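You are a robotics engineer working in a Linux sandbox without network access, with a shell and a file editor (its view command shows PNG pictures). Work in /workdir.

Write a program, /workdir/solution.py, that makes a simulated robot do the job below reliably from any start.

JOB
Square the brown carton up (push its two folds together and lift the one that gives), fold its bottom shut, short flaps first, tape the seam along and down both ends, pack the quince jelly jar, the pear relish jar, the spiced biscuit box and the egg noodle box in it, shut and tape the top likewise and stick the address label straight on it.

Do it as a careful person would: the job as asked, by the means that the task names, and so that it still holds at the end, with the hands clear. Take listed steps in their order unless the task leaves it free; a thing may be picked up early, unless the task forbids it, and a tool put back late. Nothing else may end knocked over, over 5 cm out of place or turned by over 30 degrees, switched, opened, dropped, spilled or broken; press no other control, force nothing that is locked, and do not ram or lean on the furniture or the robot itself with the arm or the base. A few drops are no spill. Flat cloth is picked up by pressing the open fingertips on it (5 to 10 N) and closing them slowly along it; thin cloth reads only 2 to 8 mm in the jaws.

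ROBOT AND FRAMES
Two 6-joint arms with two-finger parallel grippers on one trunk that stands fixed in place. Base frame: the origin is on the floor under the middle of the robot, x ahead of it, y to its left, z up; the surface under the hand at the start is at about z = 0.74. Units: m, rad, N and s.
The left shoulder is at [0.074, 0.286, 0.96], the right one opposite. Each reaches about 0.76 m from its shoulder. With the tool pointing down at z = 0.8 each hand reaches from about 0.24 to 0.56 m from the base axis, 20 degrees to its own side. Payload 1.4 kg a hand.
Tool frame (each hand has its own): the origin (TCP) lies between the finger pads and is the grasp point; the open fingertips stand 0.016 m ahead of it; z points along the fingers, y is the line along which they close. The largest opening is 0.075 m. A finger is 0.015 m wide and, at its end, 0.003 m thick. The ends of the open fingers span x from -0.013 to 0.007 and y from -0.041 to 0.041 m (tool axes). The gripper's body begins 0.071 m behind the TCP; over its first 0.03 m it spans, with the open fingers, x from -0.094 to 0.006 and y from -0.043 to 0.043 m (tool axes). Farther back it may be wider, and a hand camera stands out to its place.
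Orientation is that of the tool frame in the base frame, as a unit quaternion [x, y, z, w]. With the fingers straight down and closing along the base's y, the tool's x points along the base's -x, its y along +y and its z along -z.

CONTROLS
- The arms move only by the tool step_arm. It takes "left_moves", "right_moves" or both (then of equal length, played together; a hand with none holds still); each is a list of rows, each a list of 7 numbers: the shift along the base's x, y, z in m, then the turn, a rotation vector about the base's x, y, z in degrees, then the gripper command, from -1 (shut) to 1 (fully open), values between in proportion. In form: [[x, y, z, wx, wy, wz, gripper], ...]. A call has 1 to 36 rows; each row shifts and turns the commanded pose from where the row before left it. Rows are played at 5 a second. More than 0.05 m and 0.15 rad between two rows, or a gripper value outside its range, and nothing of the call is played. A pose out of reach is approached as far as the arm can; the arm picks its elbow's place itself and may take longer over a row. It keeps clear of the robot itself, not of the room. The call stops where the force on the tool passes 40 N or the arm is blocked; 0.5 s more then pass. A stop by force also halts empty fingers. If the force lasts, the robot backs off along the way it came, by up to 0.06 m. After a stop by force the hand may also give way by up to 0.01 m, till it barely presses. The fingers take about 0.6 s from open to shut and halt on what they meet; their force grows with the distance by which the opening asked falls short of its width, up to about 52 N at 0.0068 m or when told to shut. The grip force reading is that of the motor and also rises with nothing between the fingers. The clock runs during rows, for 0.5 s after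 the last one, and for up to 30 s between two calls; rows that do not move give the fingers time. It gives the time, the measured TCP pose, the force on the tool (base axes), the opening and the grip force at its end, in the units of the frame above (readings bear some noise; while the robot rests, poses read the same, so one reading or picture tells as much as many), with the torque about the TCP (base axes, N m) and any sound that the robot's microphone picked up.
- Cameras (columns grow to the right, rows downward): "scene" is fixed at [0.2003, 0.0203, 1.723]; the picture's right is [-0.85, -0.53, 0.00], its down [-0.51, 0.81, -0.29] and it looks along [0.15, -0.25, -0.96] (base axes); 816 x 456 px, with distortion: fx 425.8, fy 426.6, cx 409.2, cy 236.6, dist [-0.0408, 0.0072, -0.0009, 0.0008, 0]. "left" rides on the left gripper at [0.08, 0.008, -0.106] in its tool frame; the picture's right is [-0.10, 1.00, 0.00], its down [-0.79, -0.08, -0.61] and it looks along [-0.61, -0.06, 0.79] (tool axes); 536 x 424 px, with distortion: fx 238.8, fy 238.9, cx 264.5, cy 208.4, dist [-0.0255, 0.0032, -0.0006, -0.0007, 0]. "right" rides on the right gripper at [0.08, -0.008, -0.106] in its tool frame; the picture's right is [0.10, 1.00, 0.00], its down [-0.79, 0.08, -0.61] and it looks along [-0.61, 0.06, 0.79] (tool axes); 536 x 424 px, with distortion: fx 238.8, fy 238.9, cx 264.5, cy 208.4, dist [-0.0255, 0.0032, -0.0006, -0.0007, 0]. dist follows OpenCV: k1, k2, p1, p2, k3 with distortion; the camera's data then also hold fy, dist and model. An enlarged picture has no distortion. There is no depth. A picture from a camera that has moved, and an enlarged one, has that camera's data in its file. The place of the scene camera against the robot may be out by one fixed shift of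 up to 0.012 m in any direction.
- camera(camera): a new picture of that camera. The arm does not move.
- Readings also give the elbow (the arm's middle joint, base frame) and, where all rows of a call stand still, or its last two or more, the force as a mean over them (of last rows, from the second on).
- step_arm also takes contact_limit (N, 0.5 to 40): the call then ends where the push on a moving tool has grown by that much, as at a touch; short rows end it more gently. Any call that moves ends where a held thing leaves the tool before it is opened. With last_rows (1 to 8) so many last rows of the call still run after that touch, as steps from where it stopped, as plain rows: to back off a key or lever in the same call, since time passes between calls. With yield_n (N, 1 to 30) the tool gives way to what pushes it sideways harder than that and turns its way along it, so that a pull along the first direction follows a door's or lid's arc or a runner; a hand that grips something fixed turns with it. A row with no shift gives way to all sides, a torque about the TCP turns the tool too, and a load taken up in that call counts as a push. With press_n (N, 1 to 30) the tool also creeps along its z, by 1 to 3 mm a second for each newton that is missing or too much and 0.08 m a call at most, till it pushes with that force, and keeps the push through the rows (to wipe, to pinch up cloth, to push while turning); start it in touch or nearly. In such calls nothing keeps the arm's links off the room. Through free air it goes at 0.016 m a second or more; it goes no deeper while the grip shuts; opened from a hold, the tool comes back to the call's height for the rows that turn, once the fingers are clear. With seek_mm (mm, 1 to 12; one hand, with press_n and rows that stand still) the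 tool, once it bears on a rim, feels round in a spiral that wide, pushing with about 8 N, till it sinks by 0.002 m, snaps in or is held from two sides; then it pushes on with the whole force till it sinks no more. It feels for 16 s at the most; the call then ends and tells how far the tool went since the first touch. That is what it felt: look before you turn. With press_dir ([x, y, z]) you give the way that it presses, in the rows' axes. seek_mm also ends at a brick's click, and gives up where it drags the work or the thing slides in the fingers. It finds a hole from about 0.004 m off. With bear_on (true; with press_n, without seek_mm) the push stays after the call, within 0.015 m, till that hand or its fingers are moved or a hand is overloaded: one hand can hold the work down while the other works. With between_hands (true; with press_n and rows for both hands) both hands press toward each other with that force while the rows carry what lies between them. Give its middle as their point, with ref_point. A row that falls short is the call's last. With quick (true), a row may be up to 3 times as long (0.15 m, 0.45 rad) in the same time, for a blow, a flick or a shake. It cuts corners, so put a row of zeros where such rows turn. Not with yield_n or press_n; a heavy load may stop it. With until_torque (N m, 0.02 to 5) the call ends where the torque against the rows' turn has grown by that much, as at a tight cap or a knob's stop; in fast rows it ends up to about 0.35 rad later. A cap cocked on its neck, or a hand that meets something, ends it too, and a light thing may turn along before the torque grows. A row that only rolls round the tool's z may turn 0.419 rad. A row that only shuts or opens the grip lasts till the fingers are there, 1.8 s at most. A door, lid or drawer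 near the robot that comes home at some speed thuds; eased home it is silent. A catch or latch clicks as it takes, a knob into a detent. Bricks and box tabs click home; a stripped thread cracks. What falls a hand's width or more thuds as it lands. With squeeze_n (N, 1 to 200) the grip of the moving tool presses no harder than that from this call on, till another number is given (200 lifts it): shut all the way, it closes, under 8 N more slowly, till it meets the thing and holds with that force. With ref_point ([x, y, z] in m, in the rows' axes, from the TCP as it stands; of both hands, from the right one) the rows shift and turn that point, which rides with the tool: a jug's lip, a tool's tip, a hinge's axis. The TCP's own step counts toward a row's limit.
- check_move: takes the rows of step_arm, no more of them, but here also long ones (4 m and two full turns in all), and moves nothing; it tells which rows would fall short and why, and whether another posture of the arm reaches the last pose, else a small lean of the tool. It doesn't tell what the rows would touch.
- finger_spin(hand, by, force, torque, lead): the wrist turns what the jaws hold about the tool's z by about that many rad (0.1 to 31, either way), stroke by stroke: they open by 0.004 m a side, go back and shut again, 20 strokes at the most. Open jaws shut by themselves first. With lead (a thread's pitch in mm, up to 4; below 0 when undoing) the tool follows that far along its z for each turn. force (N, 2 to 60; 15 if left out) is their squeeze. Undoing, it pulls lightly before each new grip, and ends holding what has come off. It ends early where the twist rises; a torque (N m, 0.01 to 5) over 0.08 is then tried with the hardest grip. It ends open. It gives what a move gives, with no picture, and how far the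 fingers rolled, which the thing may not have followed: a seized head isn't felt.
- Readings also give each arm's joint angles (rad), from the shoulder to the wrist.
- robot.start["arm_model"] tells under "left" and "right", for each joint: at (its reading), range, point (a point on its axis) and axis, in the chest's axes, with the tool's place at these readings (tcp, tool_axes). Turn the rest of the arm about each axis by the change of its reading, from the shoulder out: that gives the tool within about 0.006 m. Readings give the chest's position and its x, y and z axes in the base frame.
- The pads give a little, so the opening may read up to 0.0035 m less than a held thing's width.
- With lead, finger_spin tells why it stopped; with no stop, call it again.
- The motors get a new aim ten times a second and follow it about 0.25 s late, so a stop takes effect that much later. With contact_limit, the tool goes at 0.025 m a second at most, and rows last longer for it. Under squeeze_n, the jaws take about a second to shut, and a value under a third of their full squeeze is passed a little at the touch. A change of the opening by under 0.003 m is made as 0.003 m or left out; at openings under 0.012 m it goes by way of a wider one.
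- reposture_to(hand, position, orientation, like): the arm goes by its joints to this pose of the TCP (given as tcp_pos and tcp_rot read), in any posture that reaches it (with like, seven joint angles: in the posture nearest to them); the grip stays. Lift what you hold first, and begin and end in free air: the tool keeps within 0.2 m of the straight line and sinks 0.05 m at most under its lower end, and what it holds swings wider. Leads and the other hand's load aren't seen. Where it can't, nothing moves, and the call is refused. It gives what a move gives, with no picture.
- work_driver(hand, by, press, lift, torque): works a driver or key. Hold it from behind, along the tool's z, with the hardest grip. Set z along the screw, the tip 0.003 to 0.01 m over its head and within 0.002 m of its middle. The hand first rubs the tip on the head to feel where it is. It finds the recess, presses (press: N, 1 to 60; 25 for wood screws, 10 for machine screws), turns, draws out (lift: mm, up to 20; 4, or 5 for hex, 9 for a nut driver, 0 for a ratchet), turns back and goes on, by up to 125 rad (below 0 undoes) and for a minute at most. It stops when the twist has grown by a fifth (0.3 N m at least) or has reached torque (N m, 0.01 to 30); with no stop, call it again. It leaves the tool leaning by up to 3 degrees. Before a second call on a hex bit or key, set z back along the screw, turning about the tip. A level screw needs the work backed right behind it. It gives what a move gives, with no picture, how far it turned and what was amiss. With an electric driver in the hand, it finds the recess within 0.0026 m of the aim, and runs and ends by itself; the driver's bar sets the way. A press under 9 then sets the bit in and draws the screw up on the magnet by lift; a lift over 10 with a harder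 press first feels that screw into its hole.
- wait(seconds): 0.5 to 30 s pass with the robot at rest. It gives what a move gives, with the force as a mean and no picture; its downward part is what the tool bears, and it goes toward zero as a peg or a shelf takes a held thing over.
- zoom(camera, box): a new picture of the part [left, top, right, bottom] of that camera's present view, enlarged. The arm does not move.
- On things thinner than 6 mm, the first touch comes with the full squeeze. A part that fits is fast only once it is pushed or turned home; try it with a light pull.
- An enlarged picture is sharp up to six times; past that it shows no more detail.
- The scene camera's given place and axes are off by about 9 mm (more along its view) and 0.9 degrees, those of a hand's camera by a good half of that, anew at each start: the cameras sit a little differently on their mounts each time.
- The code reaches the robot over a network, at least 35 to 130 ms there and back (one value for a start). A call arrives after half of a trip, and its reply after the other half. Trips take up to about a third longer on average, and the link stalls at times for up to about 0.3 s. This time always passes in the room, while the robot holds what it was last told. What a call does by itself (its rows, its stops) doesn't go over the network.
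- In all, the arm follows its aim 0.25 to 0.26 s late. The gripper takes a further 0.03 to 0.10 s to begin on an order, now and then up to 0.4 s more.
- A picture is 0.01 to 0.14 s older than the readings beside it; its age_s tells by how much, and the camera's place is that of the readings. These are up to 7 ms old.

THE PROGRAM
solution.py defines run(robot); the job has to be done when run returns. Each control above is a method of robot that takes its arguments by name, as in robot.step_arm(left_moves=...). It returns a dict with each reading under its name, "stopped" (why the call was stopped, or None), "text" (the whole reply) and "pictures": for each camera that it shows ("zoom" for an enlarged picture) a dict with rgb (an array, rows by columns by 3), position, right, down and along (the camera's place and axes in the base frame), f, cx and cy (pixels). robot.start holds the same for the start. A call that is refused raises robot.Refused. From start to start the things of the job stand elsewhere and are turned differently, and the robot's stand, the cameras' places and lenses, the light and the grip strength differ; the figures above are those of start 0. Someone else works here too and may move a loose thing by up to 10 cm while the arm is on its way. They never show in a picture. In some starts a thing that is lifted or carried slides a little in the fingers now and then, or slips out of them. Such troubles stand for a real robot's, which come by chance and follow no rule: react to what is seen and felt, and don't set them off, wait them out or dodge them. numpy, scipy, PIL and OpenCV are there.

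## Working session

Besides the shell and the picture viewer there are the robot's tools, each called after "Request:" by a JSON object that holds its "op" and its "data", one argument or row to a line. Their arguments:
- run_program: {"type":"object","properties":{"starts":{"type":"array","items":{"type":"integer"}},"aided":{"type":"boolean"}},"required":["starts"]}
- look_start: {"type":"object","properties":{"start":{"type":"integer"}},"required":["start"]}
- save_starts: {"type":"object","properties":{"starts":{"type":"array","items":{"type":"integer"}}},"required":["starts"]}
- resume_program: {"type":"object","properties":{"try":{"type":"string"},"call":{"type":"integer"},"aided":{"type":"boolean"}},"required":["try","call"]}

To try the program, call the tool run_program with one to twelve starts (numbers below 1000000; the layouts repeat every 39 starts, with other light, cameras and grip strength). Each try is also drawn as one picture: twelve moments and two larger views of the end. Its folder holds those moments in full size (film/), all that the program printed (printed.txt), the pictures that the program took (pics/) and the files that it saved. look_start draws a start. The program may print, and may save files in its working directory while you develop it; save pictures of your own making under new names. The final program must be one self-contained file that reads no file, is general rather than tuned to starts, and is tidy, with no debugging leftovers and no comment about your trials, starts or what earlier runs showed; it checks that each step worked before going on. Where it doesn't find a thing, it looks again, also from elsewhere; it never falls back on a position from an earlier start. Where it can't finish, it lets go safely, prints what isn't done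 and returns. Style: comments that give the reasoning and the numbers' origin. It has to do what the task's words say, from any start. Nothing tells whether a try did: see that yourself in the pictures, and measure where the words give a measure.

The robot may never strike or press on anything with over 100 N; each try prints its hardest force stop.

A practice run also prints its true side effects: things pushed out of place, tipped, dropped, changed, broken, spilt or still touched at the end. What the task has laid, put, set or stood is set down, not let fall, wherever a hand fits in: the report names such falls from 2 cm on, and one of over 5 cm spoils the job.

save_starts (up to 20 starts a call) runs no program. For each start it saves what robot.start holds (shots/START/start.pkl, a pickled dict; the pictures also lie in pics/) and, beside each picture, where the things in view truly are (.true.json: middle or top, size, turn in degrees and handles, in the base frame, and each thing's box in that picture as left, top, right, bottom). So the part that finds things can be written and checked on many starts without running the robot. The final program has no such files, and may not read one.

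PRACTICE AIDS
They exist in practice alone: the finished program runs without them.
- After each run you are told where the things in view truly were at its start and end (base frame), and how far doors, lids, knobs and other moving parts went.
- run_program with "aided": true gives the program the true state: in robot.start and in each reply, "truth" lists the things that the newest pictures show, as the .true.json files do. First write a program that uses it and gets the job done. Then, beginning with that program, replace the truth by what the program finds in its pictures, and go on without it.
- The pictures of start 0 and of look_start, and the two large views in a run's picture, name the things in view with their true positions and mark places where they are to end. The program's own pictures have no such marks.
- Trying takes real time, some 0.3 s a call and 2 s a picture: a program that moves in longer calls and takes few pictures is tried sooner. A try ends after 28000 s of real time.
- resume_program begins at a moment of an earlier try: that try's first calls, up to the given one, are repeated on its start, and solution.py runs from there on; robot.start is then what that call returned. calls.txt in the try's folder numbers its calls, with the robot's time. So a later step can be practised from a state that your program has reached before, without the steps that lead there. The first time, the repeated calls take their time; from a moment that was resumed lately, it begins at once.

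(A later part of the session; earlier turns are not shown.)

```bash
cd /workdir && cat src/a_math.py src/b_rig.py
```

```text
import math

import cv2
import numpy as np
from scipy.optimize import least_squares
from scipy.spatial.transform import Rotation

X, Y, Z = np.eye(3)
TABLE = 0.74
BOARD = TABLE + 0.008  # top of the two wooden boards


class Trouble(Exception):
    """A step cannot be done; the text says which."""


# ---------------------------------------------------------------- geometry

def vec(*values):
    return np.array(values, float)


def norm(v):
    return float(np.linalg.norm(v))


def unit(v):
    return np.asarray(v, float) / np.linalg.norm(v)


def cross(a, b):
    return np.array([a[1] * b[2] - a[2] * b[1], a[2] * b[0] - a[0] * b[2], a[0] * b[1] - a[1] * b[0]])


def turn(rotvec):
    return cv2.Rodrigues(np.asarray(rotvec, float))[0]


def rot(axis, degrees):
    return turn(unit(axis) * math.radians(degrees))


def rotvec(R):
    return Rotation.from_matrix(R).as_rotvec()


def cos(degrees):
    return math.cos(math.radians(degrees))


def sin(degrees):
    return math.sin(math.radians(degrees))


def heading(v):
    return math.degrees(math.atan2(v[1], v[0]))


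def wrap(degrees, period=360):
    return (degrees + period / 2) % period - period / 2


def axes(z, x=None, y=None):
    """Right-handed axes with this z, and x or y as near as can be to the given one."""
    z = unit(z)
    if x is None:
        x = cross(y, z)
    x = unit(x - z * np.dot(x, z))
    return np.column_stack([x, cross(z, x), z])


class Pose:
    """A frame: origin p and axes R. pose @ pose chains frames, pose @ points places points."""

    def __init__(self, p=(0, 0, 0), R=np.eye(3)):
        self.p, self.R = np.array(p, float), np.array(R, float)

    def __matmul__(self, other):
        if isinstance(other, Pose):
            return Pose(self.p + self.R @ other.p, self.R @ other.R)
        return self.p + np.asarray(other, float) @ self.R.T

    def __add__(self, shift):
        return Pose(self.p + shift, self.R)

    def __sub__(self, shift):
        return Pose(self.p - shift, self.R)

    def inv(self):
        return Pose(-self.p @ self.R, self.R.T)

    def toward(self, other, share):
        return Pose(self.p + share * (other.p - self.p), turn(share * rotvec(other.R @ self.R.T)) @ self.R)

    def turned(self, R, about):
        return Pose(about + R @ (self.p - about), R @ self.R)


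# ---------------------------------------------------------------- arm model
# Lengths and joint ranges are those of robot.start["arm_model"], whose third joint is fixed
# and left out here. side is +1 for the right arm and -1 for the left, its mirror image.

RANGE = np.array([[-2.583, 3.019], [-1.536, 2.059], [0.035, 3.054],
                  [-1.536, 1.536], [0.035, 3.107], [-2.059, 2.059]])
UPPER_ARM, FOREARM, WRIST = vec(0, 0, 0.264), vec(-0.06, 0, 0.245), vec(0, 0, 0.074)
HAND = vec(0.044, 0, 0.1664)  # from the fifth joint to the TCP, tool axes
TIP = vec(-0.003, 0, 0.016)  # middle of the fingers' ends, tool axes


def chain(side, q):
    """A point on each joint's axis, the axes, and the tool's pose."""
    R = turn(side * q[0] * Z)
    at = vec(0.06, -0.3 * side, 0.96)
    points, spins = [at], [side * Z]
    at = at + 0.02 * R[:, 0]
    for angle, link in zip(q[1:4], (UPPER_ARM, FOREARM, WRIST)):
        points.append(at)
        spins.append(R[:, 1])
        R = R @ turn(angle * Y)
        at = at + R @ link
    spins.append(side * R[:, 0])
    R = R @ turn(side * (q[4] - math.pi / 2) * X)
    spins.append(side * R[:, 2])
    R = R @ turn(side * q[5] * Z)
    return np.array(points + [at, at]), np.array(spins), Pose(at + R @ HAND, R)


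def forward(side, q):
    return chain(side, q)[2]


def inverse(side, pose):
    """The joint angles of a tool pose (elbow up), or None beyond the arm's length."""
    w = pose.p - pose.R @ HAND - vec(0.06, -0.3 * side, 0.96)
    azimuth = math.atan2(w[1], w[0])
    R = turn(-azimuth * Z) @ pose.R
    pitch = math.atan2(R[0, 2], R[2, 2])
    out = math.hypot(w[0], w[1]) - 0.02 - WRIST[2] * math.sin(pitch)
    up = w[2] - WRIST[2] * math.cos(pitch)
    a, b = UPPER_ARM[2], math.hypot(FOREARM[0], FOREARM[2])
    bend = (out * out + up * up - a * a - b * b) / (2 * a * b)
    if abs(bend) > 1:
        return None
    bend = math.acos(bend)
    q2 = math.atan2(out, up) - math.atan2(b * math.sin(bend), a + b * math.cos(bend))
    q3 = bend + math.atan2(-FOREARM[0], FOREARM[2])
    level = vec(math.cos(pitch), 0, -math.sin(pitch))
    return vec(side * azimuth, q2, q3, wrap(pitch - q2 - q3, 2 * math.pi),
               math.acos(min(1, max(-1, side * R[1, 2]))),
               side * math.atan2(cross(level, R[:, 0]) @ R[:, 2], level @ R[:, 0]))


def joint_torques(side, q, loads):
    """Torques at the joints of forces given as (point in tool axes, force in base axes)."""
    points, spins, tool = chain(side, q)
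    torques = np.zeros(6)
    for at, force in loads:
        torques += (spins * np.cross(tool @ at - points, force)).sum(1)
    return torques


def own_weight(side, q):
    """Torques of the arm's weight, from rough link masses (kg) at the links' middles."""
    points, spins, tool = chain(side, q)
    middles = [*(points[1:4] + points[2:5]) / 2, points[4], tool @ vec(-0.035, 0, -0.09)]
    torques = np.zeros(6)
    for last, (mass, at) in enumerate(zip((1.4, 1.0, 0.46, 0.35, 0.65), middles), 2):
        torques[:last] += (spins * np.cross(at - points, -9.81 * mass * Z)).sum(1)[:last]
    return torques


# ---------------------------------------------------------------- driving the arms
# Each joint is a spring between its aim and its reading, with dry friction. These figures
# follow from how far the readings trail the aims under known loads. Leading the aim by
# torque / stiffness makes a hand rest where it is wanted and push with a chosen force.

STIFFNESS = vec(80, 80, 80, 10, 10, 10)  # N m / rad
FRICTION = vec(0.35, 0.75, 0.55, 0.06, 0.065, 0.047)  # N m
FLEX = np.radians([0.05, 0.05, 0.08, 0.45, 0.45, 0.45])  # rad / N m, beyond what the motors read
PLAY = math.radians(0.26)  # slack of the first joint; weight takes up that of the others
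WIDEST = 0.075


class Arm:
    """One arm. Poses and joint angles are true ones unless their name says read or aim."""

    def __init__(self, name):
        self.name, self.side = name, 1 if name == "right" else -1
        self.offset = np.zeros(6)  # true minus read joint angles, found by calibrate()
        self.mount = None  # the hand camera in tool axes
        self.carried = []  # weight of what is held, as loads for joint_torques
        self.held = np.zeros((0, 4))  # its shape, as balls in tool axes
        self.lead, self.trim, self.slack = np.zeros(6), np.zeros(6), 0.0
        self.aim = self.goal = self.grip = None

    def take_reading(self, reply):
        self.read = np.delete(np.array(reply[self.name + "_joint angles"], float), 2)
        self.read_pose = Pose(reply[self.name + "_tcp_pos"],
                              Rotation.from_quat(reply[self.name + "_tcp_rot"]).as_matrix())
        self.width = reply[self.name + "_gripper_width"]

    def sag(self, q):
        weight = own_weight(self.side, q) + joint_torques(self.side, q, self.carried)
        return FLEX * weight + vec(self.slack, 0, 0, 0, 0, 0)

    @property
    def q(self):
        return self.read + self.offset + self.sag(self.read) - FLEX * self.strain()

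    @property
    def pose(self):
        return forward(self.side, self.q)

    @property
    def tip(self):
        return self.pose @ TIP

    @property
    def target(self):
        return forward(self.side, self.goal)

    def forget_aim(self):
        """After a stop the robot aims at where it stands."""
        self.aim = self.read_pose
        self.lead, self.trim, self.push = np.zeros(6), np.zeros(6), np.zeros(6)
        self.goal, self.force = self.q, None

    def room(self, q):
        """How far (rad) the nearest joint is from its end."""
        if q is None:
            return -9.0
        return min((q - self.offset - RANGE[:, 0]).min(), (RANGE[:, 1] - q + self.offset).min())

    def solve(self, pose):
        q = inverse(self.side, pose)
        if self.room(q) < -0.03:
            raise Trouble(f"the {self.name} hand cannot reach {np.round(pose.p, 2)}")
        return q

    def line(self, *poses, step=0.025, rows=1):
        """Joint angles, one set a row, along straight lines through the poses."""
        path, start = [], self.target
        for end in poses:
            count = math.ceil(max(rows, norm(end.p - start.p) / step, norm(rotvec(end.R @ start.R.T)) / (4 * step)))
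            path += [self.solve(start.toward(end, k / count)) for k in range(1, count + 1)]
            start = end
        return path

    def aim_for(self, q, push):
        """The aim that brings the joints to q while they exert the torques push."""
        moved = q - self.goal
        self.lead = np.clip(self.lead + 8 * moved, -FRICTION / STIFFNESS, FRICTION / STIFFNESS)
        self.slack = float(np.clip(self.slack - moved[0], -PLAY, PLAY))
        self.trim *= np.exp(-np.abs(moved) / 0.15)  # what held in one posture fades in the next
        self.goal, self.push = q, push
        torques = push - joint_torques(self.side, q, self.carried)
        aim = q - self.offset - self.sag(q) + torques / STIFFNESS + FLEX * push + self.lead + self.trim
        aim = np.clip(aim, RANGE[:, 0] + 0.004, RANGE[:, 1] - 0.004)
        aim[2] = max(aim[2], 0.27)  # short of the stretched elbow, where two postures meet
        return forward(self.side, aim)

    def correct(self):
        """A joint that fell short gets more of a lead; one that overshot is led back."""
        error = self.goal - self.q
        error[np.abs(error) < 0.0006] = 0
        self.trim = np.clip(self.trim + error * (error * self.lead > 0), -0.04, 0.04)
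        self.lead = np.where(error == 0, self.lead, np.sign(error) * FRICTION / STIFFNESS)

    def strain(self):
        """Torques that the joints exert on what the hand touches, from how far they trail."""
        aimed = inverse(self.side, self.aim)
        trail = np.zeros(6) if aimed is None else aimed - self.read - self.lead - self.trim
        return trail * STIFFNESS + joint_torques(self.side, self.read, self.carried)

    def felt(self, at=TIP):
        """The force that the hand exerts at a point given in tool axes."""
        points, spins, tool = chain(self.side, self.q)
        levers = np.cross(spins, tool @ at - points)
        return np.linalg.lstsq(levers / FRICTION[:, None], self.strain() / FRICTION, rcond=None)[0]


class Rig:
    """The robot: plays paths of true joint angles and takes pictures with true camera poses."""

    def __init__(self, robot):
        self.robot = robot
        self.left, self.right = self.arms = Arm("left"), Arm("right")
        for arm in self.arms:
            arm.take_reading(robot.start)
            arm.forget_aim()
            arm.grip = WIDEST
            arm.mount = arm.read_pose.inv() @ View(robot.start["pictures"][arm.name]).pose
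        self.scene = View(robot.start["pictures"]["scene"]).pose
        self.scene_error = Pose()

    def play(self, paths, forces=None, grips=None, **options):
        """Play {arm: path} together; False if the robot stopped on the way.

        forces maps an arm to the (point in tool axes, force) that it exerts at the path's end,
        or to a list of these, one a row. grips maps an arm to its opening (m) at the end."""
        count = max(map(len, paths.values()))
        tracks = {}
        for arm, path in paths.items():
            force, push0, grip0 = (forces or {}).get(arm), arm.push, arm.grip
            arm.grip = (grips or {}).get(arm, grip0)
            tracks[arm] = [(arm.aim, grip0)]
            for k in range(count):
                q, share = path[min(k, len(path) - 1)], (k + 1) / count
                if isinstance(force, list):
                    push = joint_torques(arm.side, q, [force[min(k, len(force) - 1)]])
                else:
                    push = (1 - share) * push0 + share * joint_torques(arm.side, q, [force] if force else [])
                tracks[arm].append((arm.aim_for(q, push), grip0 + share * (arm.grip - grip0)))
            arm.aim, arm.force = tracks[arm][-1][0], force[-1] if isinstance(force, list) else force
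        rows = {arm: [] for arm in paths}
        for k in range(count):
            steps = {arm: (t[k + 1][0].p - t[k][0].p, rotvec(t[k + 1][0].R @ t[k][0].R.T))
                     for arm, t in tracks.items()}
            # A row may be 0.05 m and 0.15 rad long at the most.
            parts = max(1 + int(max(norm(shift) / 0.048, norm(spin) / 0.145)) for shift, spin in steps.values())
            for arm, (shift, spin) in steps.items():
                grip = min(1.0, max(-1.0, 2 * tracks[arm][k + 1][1] / WIDEST - 1))
                rows[arm] += [[*(shift / parts).tolist(), *np.degrees(spin / parts).tolist(), float(grip)]] * parts
        for first in range(0, len(next(iter(rows.values()))), 36):
            moves = {arm.name + "_moves": r[first:first + 36] for arm, r in rows.items()}
            reply = self.reply = self.robot.step_arm(**moves, **options)
            for arm in self.arms:
                arm.take_reading(reply)
            if reply["stopped"] or "out of reach" in reply["text"]:
                for arm in paths:
                    arm.forget_aim()
                return False
        return True

    def move(self, arm, *poses, force=None, grip=None, step=0.025, rows=1, **options):
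        """Straight lines of one hand; force is exerted at the fingertips."""
        return self.play({arm: arm.line(*poses, step=step, rows=rows)},
                         None if force is None else {arm: (TIP, force)},
                         None if grip is None else {arm: grip}, **options)

    def settle(self, *arms, within=0.0012):
        """Work off what friction or a springy load has left between the goal and the hand."""
        for _ in range(3):
            off = [arm for arm in arms if norm(arm.pose.p - arm.target.p) > within]
            if not off:
                return
            for arm in off:
                arm.correct()
            self.play({arm: [arm.goal] * 2 for arm in off}, {arm: arm.force for arm in off})

    def look(self, arm=None, box=None):
        """A picture by a hand's camera or, with no arm, the scene's; enlarged if box is given."""
        name = arm.name if arm else "scene"
        if box is None:
            reply = self.robot.camera(camera=name)
        else:
            reply, name = self.robot.zoom(camera=name, box=[int(round(b)) for b in box]), "zoom"
        view = View(reply["pictures"][name], arm)
        if arm:
            view.pose = arm.pose @ arm.mount
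        else:
            view.pose = self.scene_error @ view.pose
        return view


def joint_line(side, start, end, step=0.035):
    """Joint angles, one set a row, on the straight way in joint space; eased at both ends."""
    probes = [forward(side, start + (end - start) * k / 8) for k in range(9)]
    length = sum(max(norm(a.p - b.p), norm(rotvec(a.R @ b.R.T)) / 3.6) for a, b in zip(probes, probes[1:]))
    count = math.ceil(length / step) + 2
    speeds = np.minimum(1, np.minimum(np.arange(count) + 1, count - np.arange(count)) / 2.5)
    return [start + (end - start) * share for share in np.cumsum(speeds) / speeds.sum()]


# ---------------------------------------------------------------- pictures

class View:
    """A picture with its camera's pose (x right, y down, z along) and lens."""

    def __init__(self, picture, arm=None):
        self.rgb, self.arm = np.ascontiguousarray(picture["rgb"]), arm
        U, _, W = np.linalg.svd(np.column_stack([picture["right"], picture["down"], picture["along"]]))
        self.pose = Pose(picture["position"], U @ W)
        self.f = picture["f"]
        self.K = np.array([[self.f, 0, picture["cx"]], [0, picture.get("fy", self.f), picture["cy"]], [0, 0, 1]])
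        self.dist = np.array(picture.get("dist", np.zeros(5)), float)
        self.size = self.rgb.shape[1::-1]
        if arm:
            self.q, self.width = arm.q - arm.offset, arm.width

    def project(self, points):
        """Pixels of base-frame points; far outside the picture for points that it cannot show."""
        c = (np.asarray(points, float) - self.pose.p) @ self.pose.R
        x, y = c[..., 0] / np.maximum(c[..., 2], 1e-3), c[..., 1] / np.maximum(c[..., 2], 1e-3)
        k1, k2, p1, p2, k3 = self.dist
        r2 = np.minimum(x * x + y * y, 3.0)  # the lens model holds within the field of view only
        radial = 1 + r2 * (k1 + r2 * (k2 + r2 * k3))
        xc, yc = np.clip(x, -2, 2), np.clip(y, -2, 2)
        u = x * radial + 2 * p1 * xc * yc + p2 * (r2 + 2 * xc * xc)
        v = y * radial + 2 * p2 * xc * yc + p1 * (r2 + 2 * yc * yc)
        return np.stack([self.K[0, 0] * u + self.K[0, 2], self.K[1, 1] * v + self.K[1, 2]], -1)

    def sight(self, pixels):
        """Lines of sight through pixels in the camera's axes, with z = 1."""
        flat = cv2.undistortPoints(np.asarray(pixels, float).reshape(-1, 1, 2), self.K, self.dist).reshape(-1, 2)
        return np.column_stack([flat, np.ones(len(flat))])

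    def on_level(self, pixels, z):
        rays = self.sight(pixels) @ self.pose.R.T
        return self.pose.p + rays * ((z - self.pose.p[2]) / rays[:, 2])[:, None]
```

```bash
cd /workdir && cat src/d_space.py src/z_dev.py exp/car0.py exp/flap0.py exp/e17.py
```

```text
# ---------------------------------------------------------------- keeping clear
# The arms are covered with balls (rows of x, y, z, radius) and the room with boxes.

class Box:
    def __init__(self, pose, size):
        self.pose, self.half = pose, np.asarray(size, float) / 2

    def gaps(self, balls):
        beyond = np.abs((balls[:, :3] - self.pose.p) @ self.pose.R) - self.half
        return np.linalg.norm(np.maximum(beyond, 0), axis=1) + np.minimum(beyond.max(1), 0) - balls[:, 3]

    def corners(self):
        return self.pose @ (self.half * [[x, y, z] for x in (-1, 1) for y in (-1, 1) for z in (-1, 1)])


TABLE_TOP = Box(Pose((0.7, 0, TABLE - 0.05)), (1.05, 3, 0.1))
CHEST = Box(Pose((0, 0, 0.85)), (0.27, 0.8, 0.14))


def string_of(start, end, radius, count):
    return np.column_stack([np.linspace(start, end, count), np.full(count, radius)])


def placed(pose, balls):
    return np.column_stack([pose @ balls[:, :3], balls[:, 3]])


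# A finger is a flat triangle, straight along x = 0.006: its z, how far it spans toward -x, and
# half its thickness. The inner face is at y = 0.
FINGER = np.vstack([string_of((0.006 - half, half, z), (half - span, half, z), half, 2 + int(span / 0.018))
                    for z, span, half in ((0.0145, 0.008, 0.0015), (0.007, 0.014, 0.002), (0, 0.02, 0.0025),
                                          (-0.01, 0.029, 0.004), (-0.02, 0.038, 0.005), (-0.03, 0.049, 0.007),
                                          (-0.042, 0.062, 0.009), (-0.063, 0.096, 0.0125))])
PALM = np.vstack([string_of((-0.082, y, -0.085), (-0.008, y, -0.085), 0.016, 5) for y in (-0.03, 0, 0.03)]
                 + [string_of((-0.044, 0, -0.11), (-0.044, 0, -0.14), 0.032, 2), [[-0.083, 0, -0.103, 0.017]],
                    string_of((0, 0, -0.125), (0.06, 0, -0.125), 0.011, 4), [[0.085, 0, -0.12, 0.021]]])


def hand_balls(width):
    finger = FINGER + (0, width / 2, 0, 0)
    return np.vstack([finger, finger * (1, -1, 1, 1), PALM])


def arm_balls(arm, q, width=None):
    """Balls round the hand, what it holds, the wrist and the forearm; and round the upper arm."""
    points, spins, tool = chain(arm.side, q)
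    hand = placed(tool, np.vstack([hand_balls(arm.grip if width is None else width), arm.held]))
    wrist = string_of(points[4] - 0.03 * spins[4], points[4] + 0.03 * spins[4], 0.036, 3)
    return (np.vstack([hand, wrist, string_of(points[3], points[2], 0.05, 6)]),
            string_of(points[1], points[2], 0.05, 6))


def ball_gap(these, those):
    return (np.linalg.norm(these[:, None, :3] - those[:, :3], axis=2) - these[:, 3:] - those[:, 3]).min()


def clearance(arm, q, boxes, others=None, width=None):
    """The least gap between the arm and the boxes, its own upper arm and the balls others."""
    balls, upper = arm_balls(arm, q, width)
    gaps = [box.gaps(balls).min() for box in boxes] + [ball_gap(balls[:-6], upper) + 0.02]
    if others is not None:
        near = others[np.linalg.norm(others[:, :3] - balls[0, :3], axis=1) < 0.6]
        gaps += [ball_gap(balls, near) - 0.01] if len(near) else []
    return min(gaps)


def find_way(arm, start, end, boxes, others):
    """Joint-space corners of a free way from start to end (RRT-Connect, then shortened).

    It keeps 0.03 m off everything, less only as it nears an end that is itself closer."""
    reach = vec(0.45, 0.4, 0.35, 0.22, 0.18, 0.1 + 0.15 * bool(len(arm.held)))  # m of travel per rad
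    ends = [(q, clearance(arm, q, boxes, others) - 0.003) for q in (start, end)]

    def free(q):
        wanted = min([0.03] + [gap + 0.15 * norm((q - at) * reach) for at, gap in ends])
        return clearance(arm, q, boxes, others) >= wanted

    def open_between(a, b):
        count = 1 + int(norm((b - a) * reach) / 0.015)
        return all(free(a + (b - a) * k / count) for k in sorted(range(1, count + 1), key=lambda k: -(k & -k)))

    if open_between(start, end):
        return [start, end]
    chance = np.random.default_rng(0)
    trees = [[[start]], [[end]]]
    for attempt in range(1500):
        mine, theirs = trees[attempt % 2], trees[1 - attempt % 2]
        aim = start + (end - start) * chance.random() + chance.normal(size=6) * chance.uniform(0.03, 0.2) / reach
        aim = np.clip(aim, RANGE[:, 0] + arm.offset + (0, 0, 0.4, 0, 0, 0), RANGE[:, 1] + arm.offset)
        branch = min(mine, key=lambda b: norm((b[-1] - aim) * reach))
        new = branch[-1] + (aim - branch[-1]) * min(1, 0.12 / norm((aim - branch[-1]) * reach))
        if not open_between(branch[-1], new):
            continue
        mine.append(branch + [new])
        meeting = min(theirs, key=lambda b: norm((b[-1] - new) * reach))
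        if open_between(new, meeting[-1]):
            way = (mine[-1] + meeting[::-1])[::-1 if attempt % 2 else 1]
            short = [0]
            while short[-1] < len(way) - 1:
                short.append(next((k for k in range(len(way) - 1, short[-1] + 1, -1)
                                   if open_between(way[short[-1]], way[k])), short[-1] + 1))
            return [way[k] for k in short]
    raise Trouble(f"the {arm.name} arm finds no free way")


def travel(rig, arm, goal, boxes, grip=None, step=0.035):
    """Take a hand through free air to a pose or to joint angles; grip is set on the way."""
    end = arm.solve(goal) if isinstance(goal, Pose) else goal
    other = rig.left if arm is rig.right else rig.right
    grip0, arm.grip = arm.grip, max(arm.grip, grip or 0)
    way = find_way(arm, arm.goal, end, [TABLE_TOP, CHEST, *boxes], np.vstack(arm_balls(other, other.goal)))
    arm.grip = grip0
    path = [q for a, b in zip(way, way[1:]) for q in joint_line(arm.side, a, b, step) + [b]]
    if not rig.play({arm: path}, grips=None if grip is None else {arm: grip}):
        raise Trouble(f"the {arm.name} arm was stopped on its way")


# ================================================================ dev harness
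import json, os, pickle, sys, types, traceback, time
np.set_printoptions(precision=4, suppress=True, linewidth=170)
DRY = False
DOWN = np.diag([-1., 1, -1])


TMAP = Pose((-0.005, -0.004, 0), rot(Z, -1.25))


def tmap(x):
    x = dict(x)
    for k in ('centre', 'pivot', 'top', 'handles'):
        if k in x: x[k] = (TMAP @ x[k]).round(4).tolist()
    if 'axis' in x: x['axis'] = (TMAP.R @ x['axis']).tolist()
    if 'yaw' in x: x['yaw'] += heading(TMAP.R[:, 0])
    return x


class Proxy:
    def __init__(s, robot):
        s.r, s.start, s.n, s.T, s.t, s.Refused = robot, robot.start, 0, {}, robot.start['time_s'], robot.Refused
        s.note(robot.start)

    def note(s, rep):
        s.now = {x['name'].replace('brown carton ', ''): tmap(x) for x in rep.get('truth') or []}
        s.T.update(s.now); s.t = rep.get('time_s', s.t)

    def __getattr__(s, name):
        def call(**kw):
            rep = getattr(s.r, name)(**kw); s.n += 1; s.note(rep)
            t = rep['text']
            if rep.get('stopped'): print(f'   [{s.n}] STOP', rep['stopped'][:150])
            if 'out of reach' in t and name == 'step_arm':
                i = t.index('out of reach'); print(f'   [{s.n}] SHORT', t[max(0, i - 12):i + 170].replace('\n', ' '))
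            for l in t.split('\n'):
                if any(k in l for k in ('sound', 'heard', 'thud', 'click', 'microphone')): print(f'   [{s.n}] SOUND', l[:150])
            return rep
        return call


def _register():
    m = sys.modules.setdefault('sol', types.ModuleType('sol'))
    for k, v in list(globals().items()):
        if isinstance(v, type) and v.__module__ in (__name__, 'builtins', 'sol') and k not in dir(__builtins__):
            v.__module__ = 'sol'; setattr(m, k, v)


def ck(name, rig, st=None):
    _register(); r = rig.robot; rig.robot = None
    pickle.dump((rig, st, r.n, r.T), open(f'ck_{name}.pkl', 'wb')); rig.robot = r
    print(f'== ck {name} call {r.n} t={r.t}')


def begin(robot, path=None):
    global PX
    PX = Proxy(robot); _register()
    if path and robot.start['time_s'] > 0:
        rig, st, PX.n, T = pickle.load(open('/workdir/runs/' + path, 'rb')); rig.robot = PX; PX.T = {**T, **PX.T}
        for a in rig.arms: a.__dict__.setdefault('held', np.zeros((0, 4))); a.__dict__.setdefault('force', None)
        return rig, st
    return Rig(PX), None


def tg(name):
    x = PX.now.get(name)
    return x and {k: x[k] for k in x if k in ('centre', 'yaw', 'tilt', 'handles', 'foot_top_z', 'now')}


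def tr(tag=''):
    s = f'{tag} [{PX.n}]'; x = PX.now.get('brown carton')
    if x: s += f" C={x['centre']} yaw={x['yaw']} tilt={x['tilt']}"
    for n, x in sorted(PX.now.items()):
        if 'now' in x: s += f" {''.join(w[0] for w in n.split())}={x['now']:.0f}"
    print(s)


def show(arm, tag='', at=TIP):
    print(f'{tag} [{PX.n}] {arm.name[0]} p={arm.pose.p} err={np.round(1000 * (arm.pose.p - arm.target.p), 1)} '
          f'rerr={np.degrees(rotvec(arm.pose.R @ arm.target.R.T)).round(1)} F={arm.felt(at).round(1)} w={arm.width}')


def jgo(rig, arm, pose, grip=None, **kw):
    return rig.play({arm: joint_line(arm.side, arm.goal, arm.solve(pose), **kw)}, grips=None if grip is None else {arm: grip})


def zoom_at(rig, p, half, arm=None, tag=None):
    v = View(PX.start['pictures'][arm.name if arm else 'scene']) if not hasattr(rig, 'proto') else rig.proto[arm.name if arm else 'scene']
    v.pose = arm.pose @ arm.mount if arm else rig.scene_error @ rig.scene
    u = v.project(p); hh = half * v.f / ((np.asarray(p) - v.pose.p) @ v.pose.R[:, 2]); W, H = v.size; hh = min(hh, H / 2); hw = hh * W / H
    u = np.clip(u, (hw, hh), (W - hw, H - hh))
    z = rig.look(arm, [u[0] - hw, u[1] - hh, u[0] + hw, u[1] + hh])
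    if tag: keep(z, tag)
    return z


def keep(view, tag):
    cv2.imwrite(f'k{PX.n:03d}_{tag}.jpg', view.rgb[..., ::-1], [cv2.IMWRITE_JPEG_QUALITY, 92]); return view


def eye_pose(arm, eye, at):
    best = None
    for a in range(0, 360, 15):
        T = Pose(eye, axes(np.asarray(at) - eye, x=X + 0.01 * Y) @ rot(Z, a)) @ arm.mount.inv(); q = inverse(arm.side, T)
        if q is None: continue
        m = min(arm.room(q), 0.4) - 0.1 * abs(q[5])
        if best is None or m > best[0]: best = m, T
    return best[1]


def mark(view, pts, col=(255, 0, 0)):
    for u in view.project(np.array(pts)).reshape(-1, 2):
        if abs(u).max() < 5000: cv2.drawMarker(view.rgb, (int(round(u[0])), int(round(u[1]))), col, cv2.MARKER_CROSS, 9, 1)
    return view


def hand_marks(view, arm):
    w = arm.width / 2
    return mark(view, arm.pose @ np.array([[x, s * y, z] for s in (1, -1) for x, y, z in ((0.006, w, 0.015), (-0.008, w, 0.015), (0.006, w + 0.025, -0.06), (-0.096, w + 0.025, -0.06))] + [[0.085, 0, -0.125]]))


LOG = []
_play = Rig.play
def _logged(self, paths, *a, **k):
    r = _play(self, paths, *a, **k)
    for arm in paths:
        LOG.append((PX.n, arm.side, inverse(arm.side, arm.aim), arm.read, arm.lead.copy(), arm.trim.copy(), arm.push.copy(), bool(arm.carried), arm.goal - arm.q))
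    if not DRY: pickle.dump(LOG, open('log.pkl', 'wb'))
    return r
Rig.play = _logged
def tbox(name,grow=0):
    t=PX.T[name]; return Box(Pose(t['centre'],rot(Z,t['yaw'])),np.array(t['size'])+grow)
ITEMS=['quince jelly jar','pear relish jar','spiced biscuit box','egg noodle box','label feeder']
def room(gun=True):
    return [tbox(n) for n in ITEMS+['leaflet']+['blue tape gun']*gun if n in PX.T]
def tfresh(rig):
    rig.look(); return PX.T
def tphi():
    for n,f in (('right wall',1),('left wall',1),('back wall',-1)):
        if n in PX.now: return PX.now[n]['now'] if f>0 else 180-PX.now[n]['now']
def tcar():
    c=PX.T['brown carton']; return Pose(c['centre'],rot(Z,c['yaw']))
def tK():
    """front wall frame of the lying carton"""
    f=PX.T['front bottom flap']; e=-unit(f['axis']); a=cross(Z,e)
    return Pose(np.array(f['pivot'])+0.0505*a,np.column_stack([e,a,Z]))
def lean(az,tilt,roll=0):
    """tool pointing along azimuth az, tilt from straight down; roll 0 = camera under/behind, +90 = camera to the right"""
    h=rot(Z,az)@X; z=h*sin(tilt)-Z*cos(tilt)
    return axes(z,x=-h*cos(tilt)-Z*sin(tilt))@rot(Z,-roll)
def at_point(p,Rm,at): return Pose(np.asarray(p,float)-Rm@at,Rm)
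def lowest(Rm,w=0):
    c=np.array([[x,s*(w/2+0.003),0.016] for x in(-0.008,0.006) for s in(1,-1)]); z=(c@Rm.T)[:,2]
    return c[z<z.min()+0.0005].mean(0)
def other(rig,arm): return rig.left if arm is rig.right else rig.right
def best_of(rig,arm,cands,boxes,width=None,want=0.012,mate=True,say=9):
    """cands: (key, poses). returns key, poses with best joint room / clearance"""
    o=other(rig,arm); ob=np.vstack(arm_balls(o,o.goal)) if mate else None; best=None
    for key,poses in cands:
        qs=[inverse(arm.side,p) for p in poses]; r=min(arm.room(q) for q in qs)
        if r<0: continue
        c=min(clearance(arm,q,boxes,ob,width) for q in qs); s=min(r/0.15,1)+min(c/want,1)*2+0.05*r+c
        if os.environ.get('ALL'): print('   cand',key[:say],round(r,2),round(c,3),np.degrees(min(qs,key=arm.room)).round())
        if best is None or s>best[0]: best=s,key,poses,r,c
    if best is None: raise Trouble('no candidate')
    print('best',best[1][:say],'room %.2f clear %.3f'%best[3:]); return best[1],best[2]
def foremost(Rm,d,w=0):
    c=np.array([[x,s*(w/2+0.003),0.016] for x in(-0.008,0.006) for s in(1,-1)]); z=(c@Rm.T)@d
    return c[z>z.max()-0.0005].mean(0)
HL,HW,HH,TH,FL=0.095,0.0675,0.0505,0.0035,0.0685
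def stand_up(rig,B,boxes,end,depth):
    """B: lying box frame (x right, y forward); end: level frame on the table; depth: rim height when standing."""
    L=rig.left; hinge=vec(0,-HH,HW+TH/2); diag=math.hypot(depth,2*HW)
    H0=Pose(B@hinge,B.R); H1=Pose(end@vec(0,HW+TH/2,depth),end.R@rot(X,-90)); top=Pose(end@vec(0,0.01,diag+0.012),H1.R)
    down=[Pose(end@vec(0,0.01+(HW+TH/2-0.01)*s,diag+0.012-(diag+0.014-depth)*s**1.5),H1.R) for s in np.linspace(0,1,7)[1:]]
    cands=[]; back=Pose(-0.045*Y); grip=vec(0,-FL+0.014,0)
    for dl in (20,30,40):
      bent=H0@Pose(R=rot(X,-dl)); first=Pose(H0@grip,bent.R)@Pose(-grip)
      up=[bent.toward(top,s)+0.02*math.sin(math.pi*s)*Z for s in np.linspace(0,1,13)]
      for gam in (20,30,40,50):
            z=vec(sin(gam),cos(gam),0); g=Pose(grip-0.01*X,axes(z,x=cross(Z,z)))
            cands.append(((dl,gam,g,first,up),[f@g for f in [first]+up[::3]+down[-1:]]+[first@back@g,H1@back@g]))
    (_,_,g,first,up),_=best_of(rig,L,cands,boxes+[TABLE_TOP,CHEST],0.04,mate=False,say=2)
    car=Box(B,(0.21,0.24,0.143))
    travel(rig,L,first@back@g,boxes+[car],grip=0.045); rig.settle(L); rig.move(L,first@g,step=0.012); rig.settle(L); show(L)
    rig.move(L,first.toward(up[0],0.7)@g,grip=0.008,rows=6); rig.move(L,up[0]@g,grip=0,rows=3,squeeze_n=15); show(L,'pinched'); rig.look(); tr()
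    rig.move(L,*[f@g for f in up[1:]],step=0.02); rig.look(); tr('hang'); show(L)
    rig.move(L,*[f@g for f in down],step=0.008); rig.settle(L); rig.look(); tr('down'); show(L)
    rig.move(L,L.target,grip=0.03,rows=4); rig.move(L,H1@back@g,step=0.015); rig.look(); tr('free')
def flap_frame(S,name,angle):
    """origin on the hinge, x along it, y out of the outer face, z along the flap"""
    out={'left':-X,'right':X,'near':-Y,'far':Y}[name]; short=name in('left','right')
    return S@Pose(out*((HL if short else HW)+TH/2)-0.004*short*Z,axes(Z*cos(angle)-out*sin(angle),y=out*cos(angle)+Z*sin(angle)))
def carton_boxes(S,**ang):
    h=S.p[2]-TABLE; out=[Box(S-(h/2+0.004)*Z,(2*(HL+TH),2*(HW+TH),h))]
    for n,a in ang.items(): out.append(Box(flap_frame(S,n,a)@Pose(FL/2*Z),(2*(HW if n in('left','right') else HL),TH,FL)))
    return out
def on_flap(S,name,angle,Rm,side,r=0.055,off=0,at=None):
    F=flap_frame(S,name,angle); p=F@vec(0,TH/2+off,r)+side*(S.R[:,1] if name in('left','right') else S.R[:,0])
    return at_point(p,Rm,foremost(Rm,-F.R[:,1]) if at is None else at)
def fpush(S,name,angle,f): return -f*min(1,angle/50)*flap_frame(S,name,angle).R[:,1]
def tstand(rim):
    P={n:np.array(x['pivot']) for n,x in PX.now.items() if 'pivot' in x and n.endswith('flap')}
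    c=PX.now.get('brown carton'); print({n:p for n,p in P.items()},c and c['centre'])
    k='bottom' if rim>0.12 else 'top'; pts=[];es=[]
    for n,x in PX.now.items():
        if n.endswith(k+' flap') and n.split()[0] in('front','back'): pts.append(np.array(x['pivot'])); e=unit(x['axis']); es.append(-e*np.sign(e[1]))
    e=unit(np.mean(es,0)*(1,1,0)); p=np.mean(pts,0); print('rim',p,len(pts),heading(e))
    return Pose(p,np.column_stack([e,cross(Z,e),Z]))
def close_flaps(rig,S,boxes):
    L,R=rig.arms; e,w=S.R[:,0],S.R[:,1]; car=carton_boxes(S,left=0,right=0,near=0,far=0); longs=car[3:]
    Rr=S.R@axes(vec(0,sin(20),-cos(20)),x=-Y); outer=vec(-0.001,np.sign(Rr[:,1]@e)*0.038,0.016)
    def PR(a,off=0): return on_flap(S,'right',a,Rr,0.022,0.057,off,outer)
    def PL(Rm,a,off=0,side=-0.028): return on_flap(S,'left',a,Rm,side,0.044,off)
    Rb=np.vstack(arm_balls(R,R.solve(PR(90)),WIDEST))
    cands=[((az,t,ro),[PL(lean(heading(e)+az,t,ro),a,o) for a,o in((0,0.02),(50,0),(92,0))]) for az in(0,10,20) for t in(35,45,55) for ro in (0,)]
    kl,_=best_of(rig,L,cands,boxes+longs,0,mate=False); Rl=lean(heading(e)+kl[0],*kl[1:])
    print('gap',ball_gap(arm_balls(L,L.solve(PL(Rl,92)),0)[0],Rb),'R-longs',clearance(R,R.solve(PR(90)),longs,width=WIDEST))
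    travel(rig,R,PR(0,0.02)+0.04*Z,boxes+car,grip=WIDEST); travel(rig,L,PL(Rl,0,0.02),boxes+car,grip=0); rig.move(R,PR(0,0.02),step=0.015); rig.settle(L,R)
    rig.play({L:L.line(PL(Rl,0),rows=4),R:R.line(PR(0),rows=4)})
    A=np.linspace(0,1,17)[1:]; al=np.minimum(92,A*105); ar=np.minimum(al,np.where(A<0.45,A*105,47+(A-0.45)/0.55*44))
    rig.play({L:[L.solve(PL(Rl,a)) for a in al],R:[R.solve(PR(a)) for a in ar]},{L:[(TIP,fpush(S,'left',a,0.8)) for a in al],R:[(outer,fpush(S,'right',a,0.8)) for a in ar]})
    rig.look(); tr('short'); show(L); show(R)
    rig.play({R:[R.goal]*2},{R:(TIP,-1.6*Z)}); rig.move(L,L.target+0.05*Z-0.06*e); rig.settle(R); rig.look(); tr('R holds'); show(R); zoom_at(rig,S.p,0.15,tag='short')
    def PN(Rm,a,off=0): return on_flap(S,'near',a,Rm,-0.06,0.052,off)
    held=carton_boxes(S,left=90,right=90,near=0,far=0)
    cands=[((az,t,ro),[PN(lean(heading(e)+az,t,ro),a,o) for a,o in((0,0.02),(50,0),(90,0))]) for az in(30,40,50) for t in(40,50,60) for ro in (0,45,90,-45)]
    cands=[c for c in cands if held[3].gaps(placed(c[1][0],hand_balls(0))).min()>0.012]
    kl,_=best_of(rig,L,cands,boxes,0); Rl=lean(heading(e)+kl[0],*kl[1:])
    travel(rig,L,PN(Rl,0,0.02),boxes+held); rig.settle(L); A=np.linspace(0,90,14)
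    rig.move(L,PN(Rl,0),rows=3); rig.play({L:[L.solve(PN(Rl,a)) for a in A]},{L:[(TIP,fpush(S,'near',a,1.3)) for a in A]}); rig.look(); tr('near'); show(L)
    rig.play({L:[L.goal]*2},{L:(TIP,-3*Z)}); rig.move(R,R.target-0.1*Rr[:,2],step=0.02); rig.look(); tr('L holds'); show(L)
    Rr=S.R@axes(vec(0,sin(20),-cos(20)),x=-Y)
    def PF(a,off=0): return on_flap(S,'far',a,Rr,0.04,0.052,off+0.017*max(0,math.tan(math.radians(20-a))))
    held=carton_boxes(S,far=0)
    travel(rig,R,PF(0,0.015)+0.04*Z,boxes+held,grip=0); rig.move(R,PF(0,0.015),step=0.015); rig.settle(R)
    rig.move(R,PF(0),rows=3); rig.play({R:[R.solve(PF(a)) for a in A]},{R:[(TIP,fpush(S,'far',a,1.3)) for a in A]}); rig.play({R:[R.goal]*2},{R:(TIP,-3*Z)}); rig.look(); tr('far'); show(R); zoom_at(rig,S.p,0.15,tag='long')
    return Rl
def run(robot):
    rig,K=begin(robot,'026_start28/ck_over.pkl'); L,R=rig.arms
    K=TMAP@Pose((0.5,-0.184,0.742),rot(Z,-90)); e,a=K.R[:,0],K.R[:,1]
    rig.move(L,L.target+0.01*Z,step=0.005); rig.move(L,L.target-0.05*a+0.03*Z); rig.move(R,R.target+0.1*Z)
    B=Pose(K@vec(0.012,0,0.069),K.R); end=Pose((0.41,-0.2,TABLE),rot(Z,-85))
    stand_up(rig,B,room(),end,0.1695)
    S=end+0.1695*Z if DRY else tstand(0.17); ck('stand',rig,S)
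    close_flaps(rig,S,room()); ck('closed',rig,S)
    rig.robot.wait(seconds=10)
    rig.play({x:x.line(x.target+0.08*Z,step=0.01,rows=9) for x in rig.arms}); rig.look(); tr('let go'); zoom_at(rig,S.p,0.15,tag='free')
```

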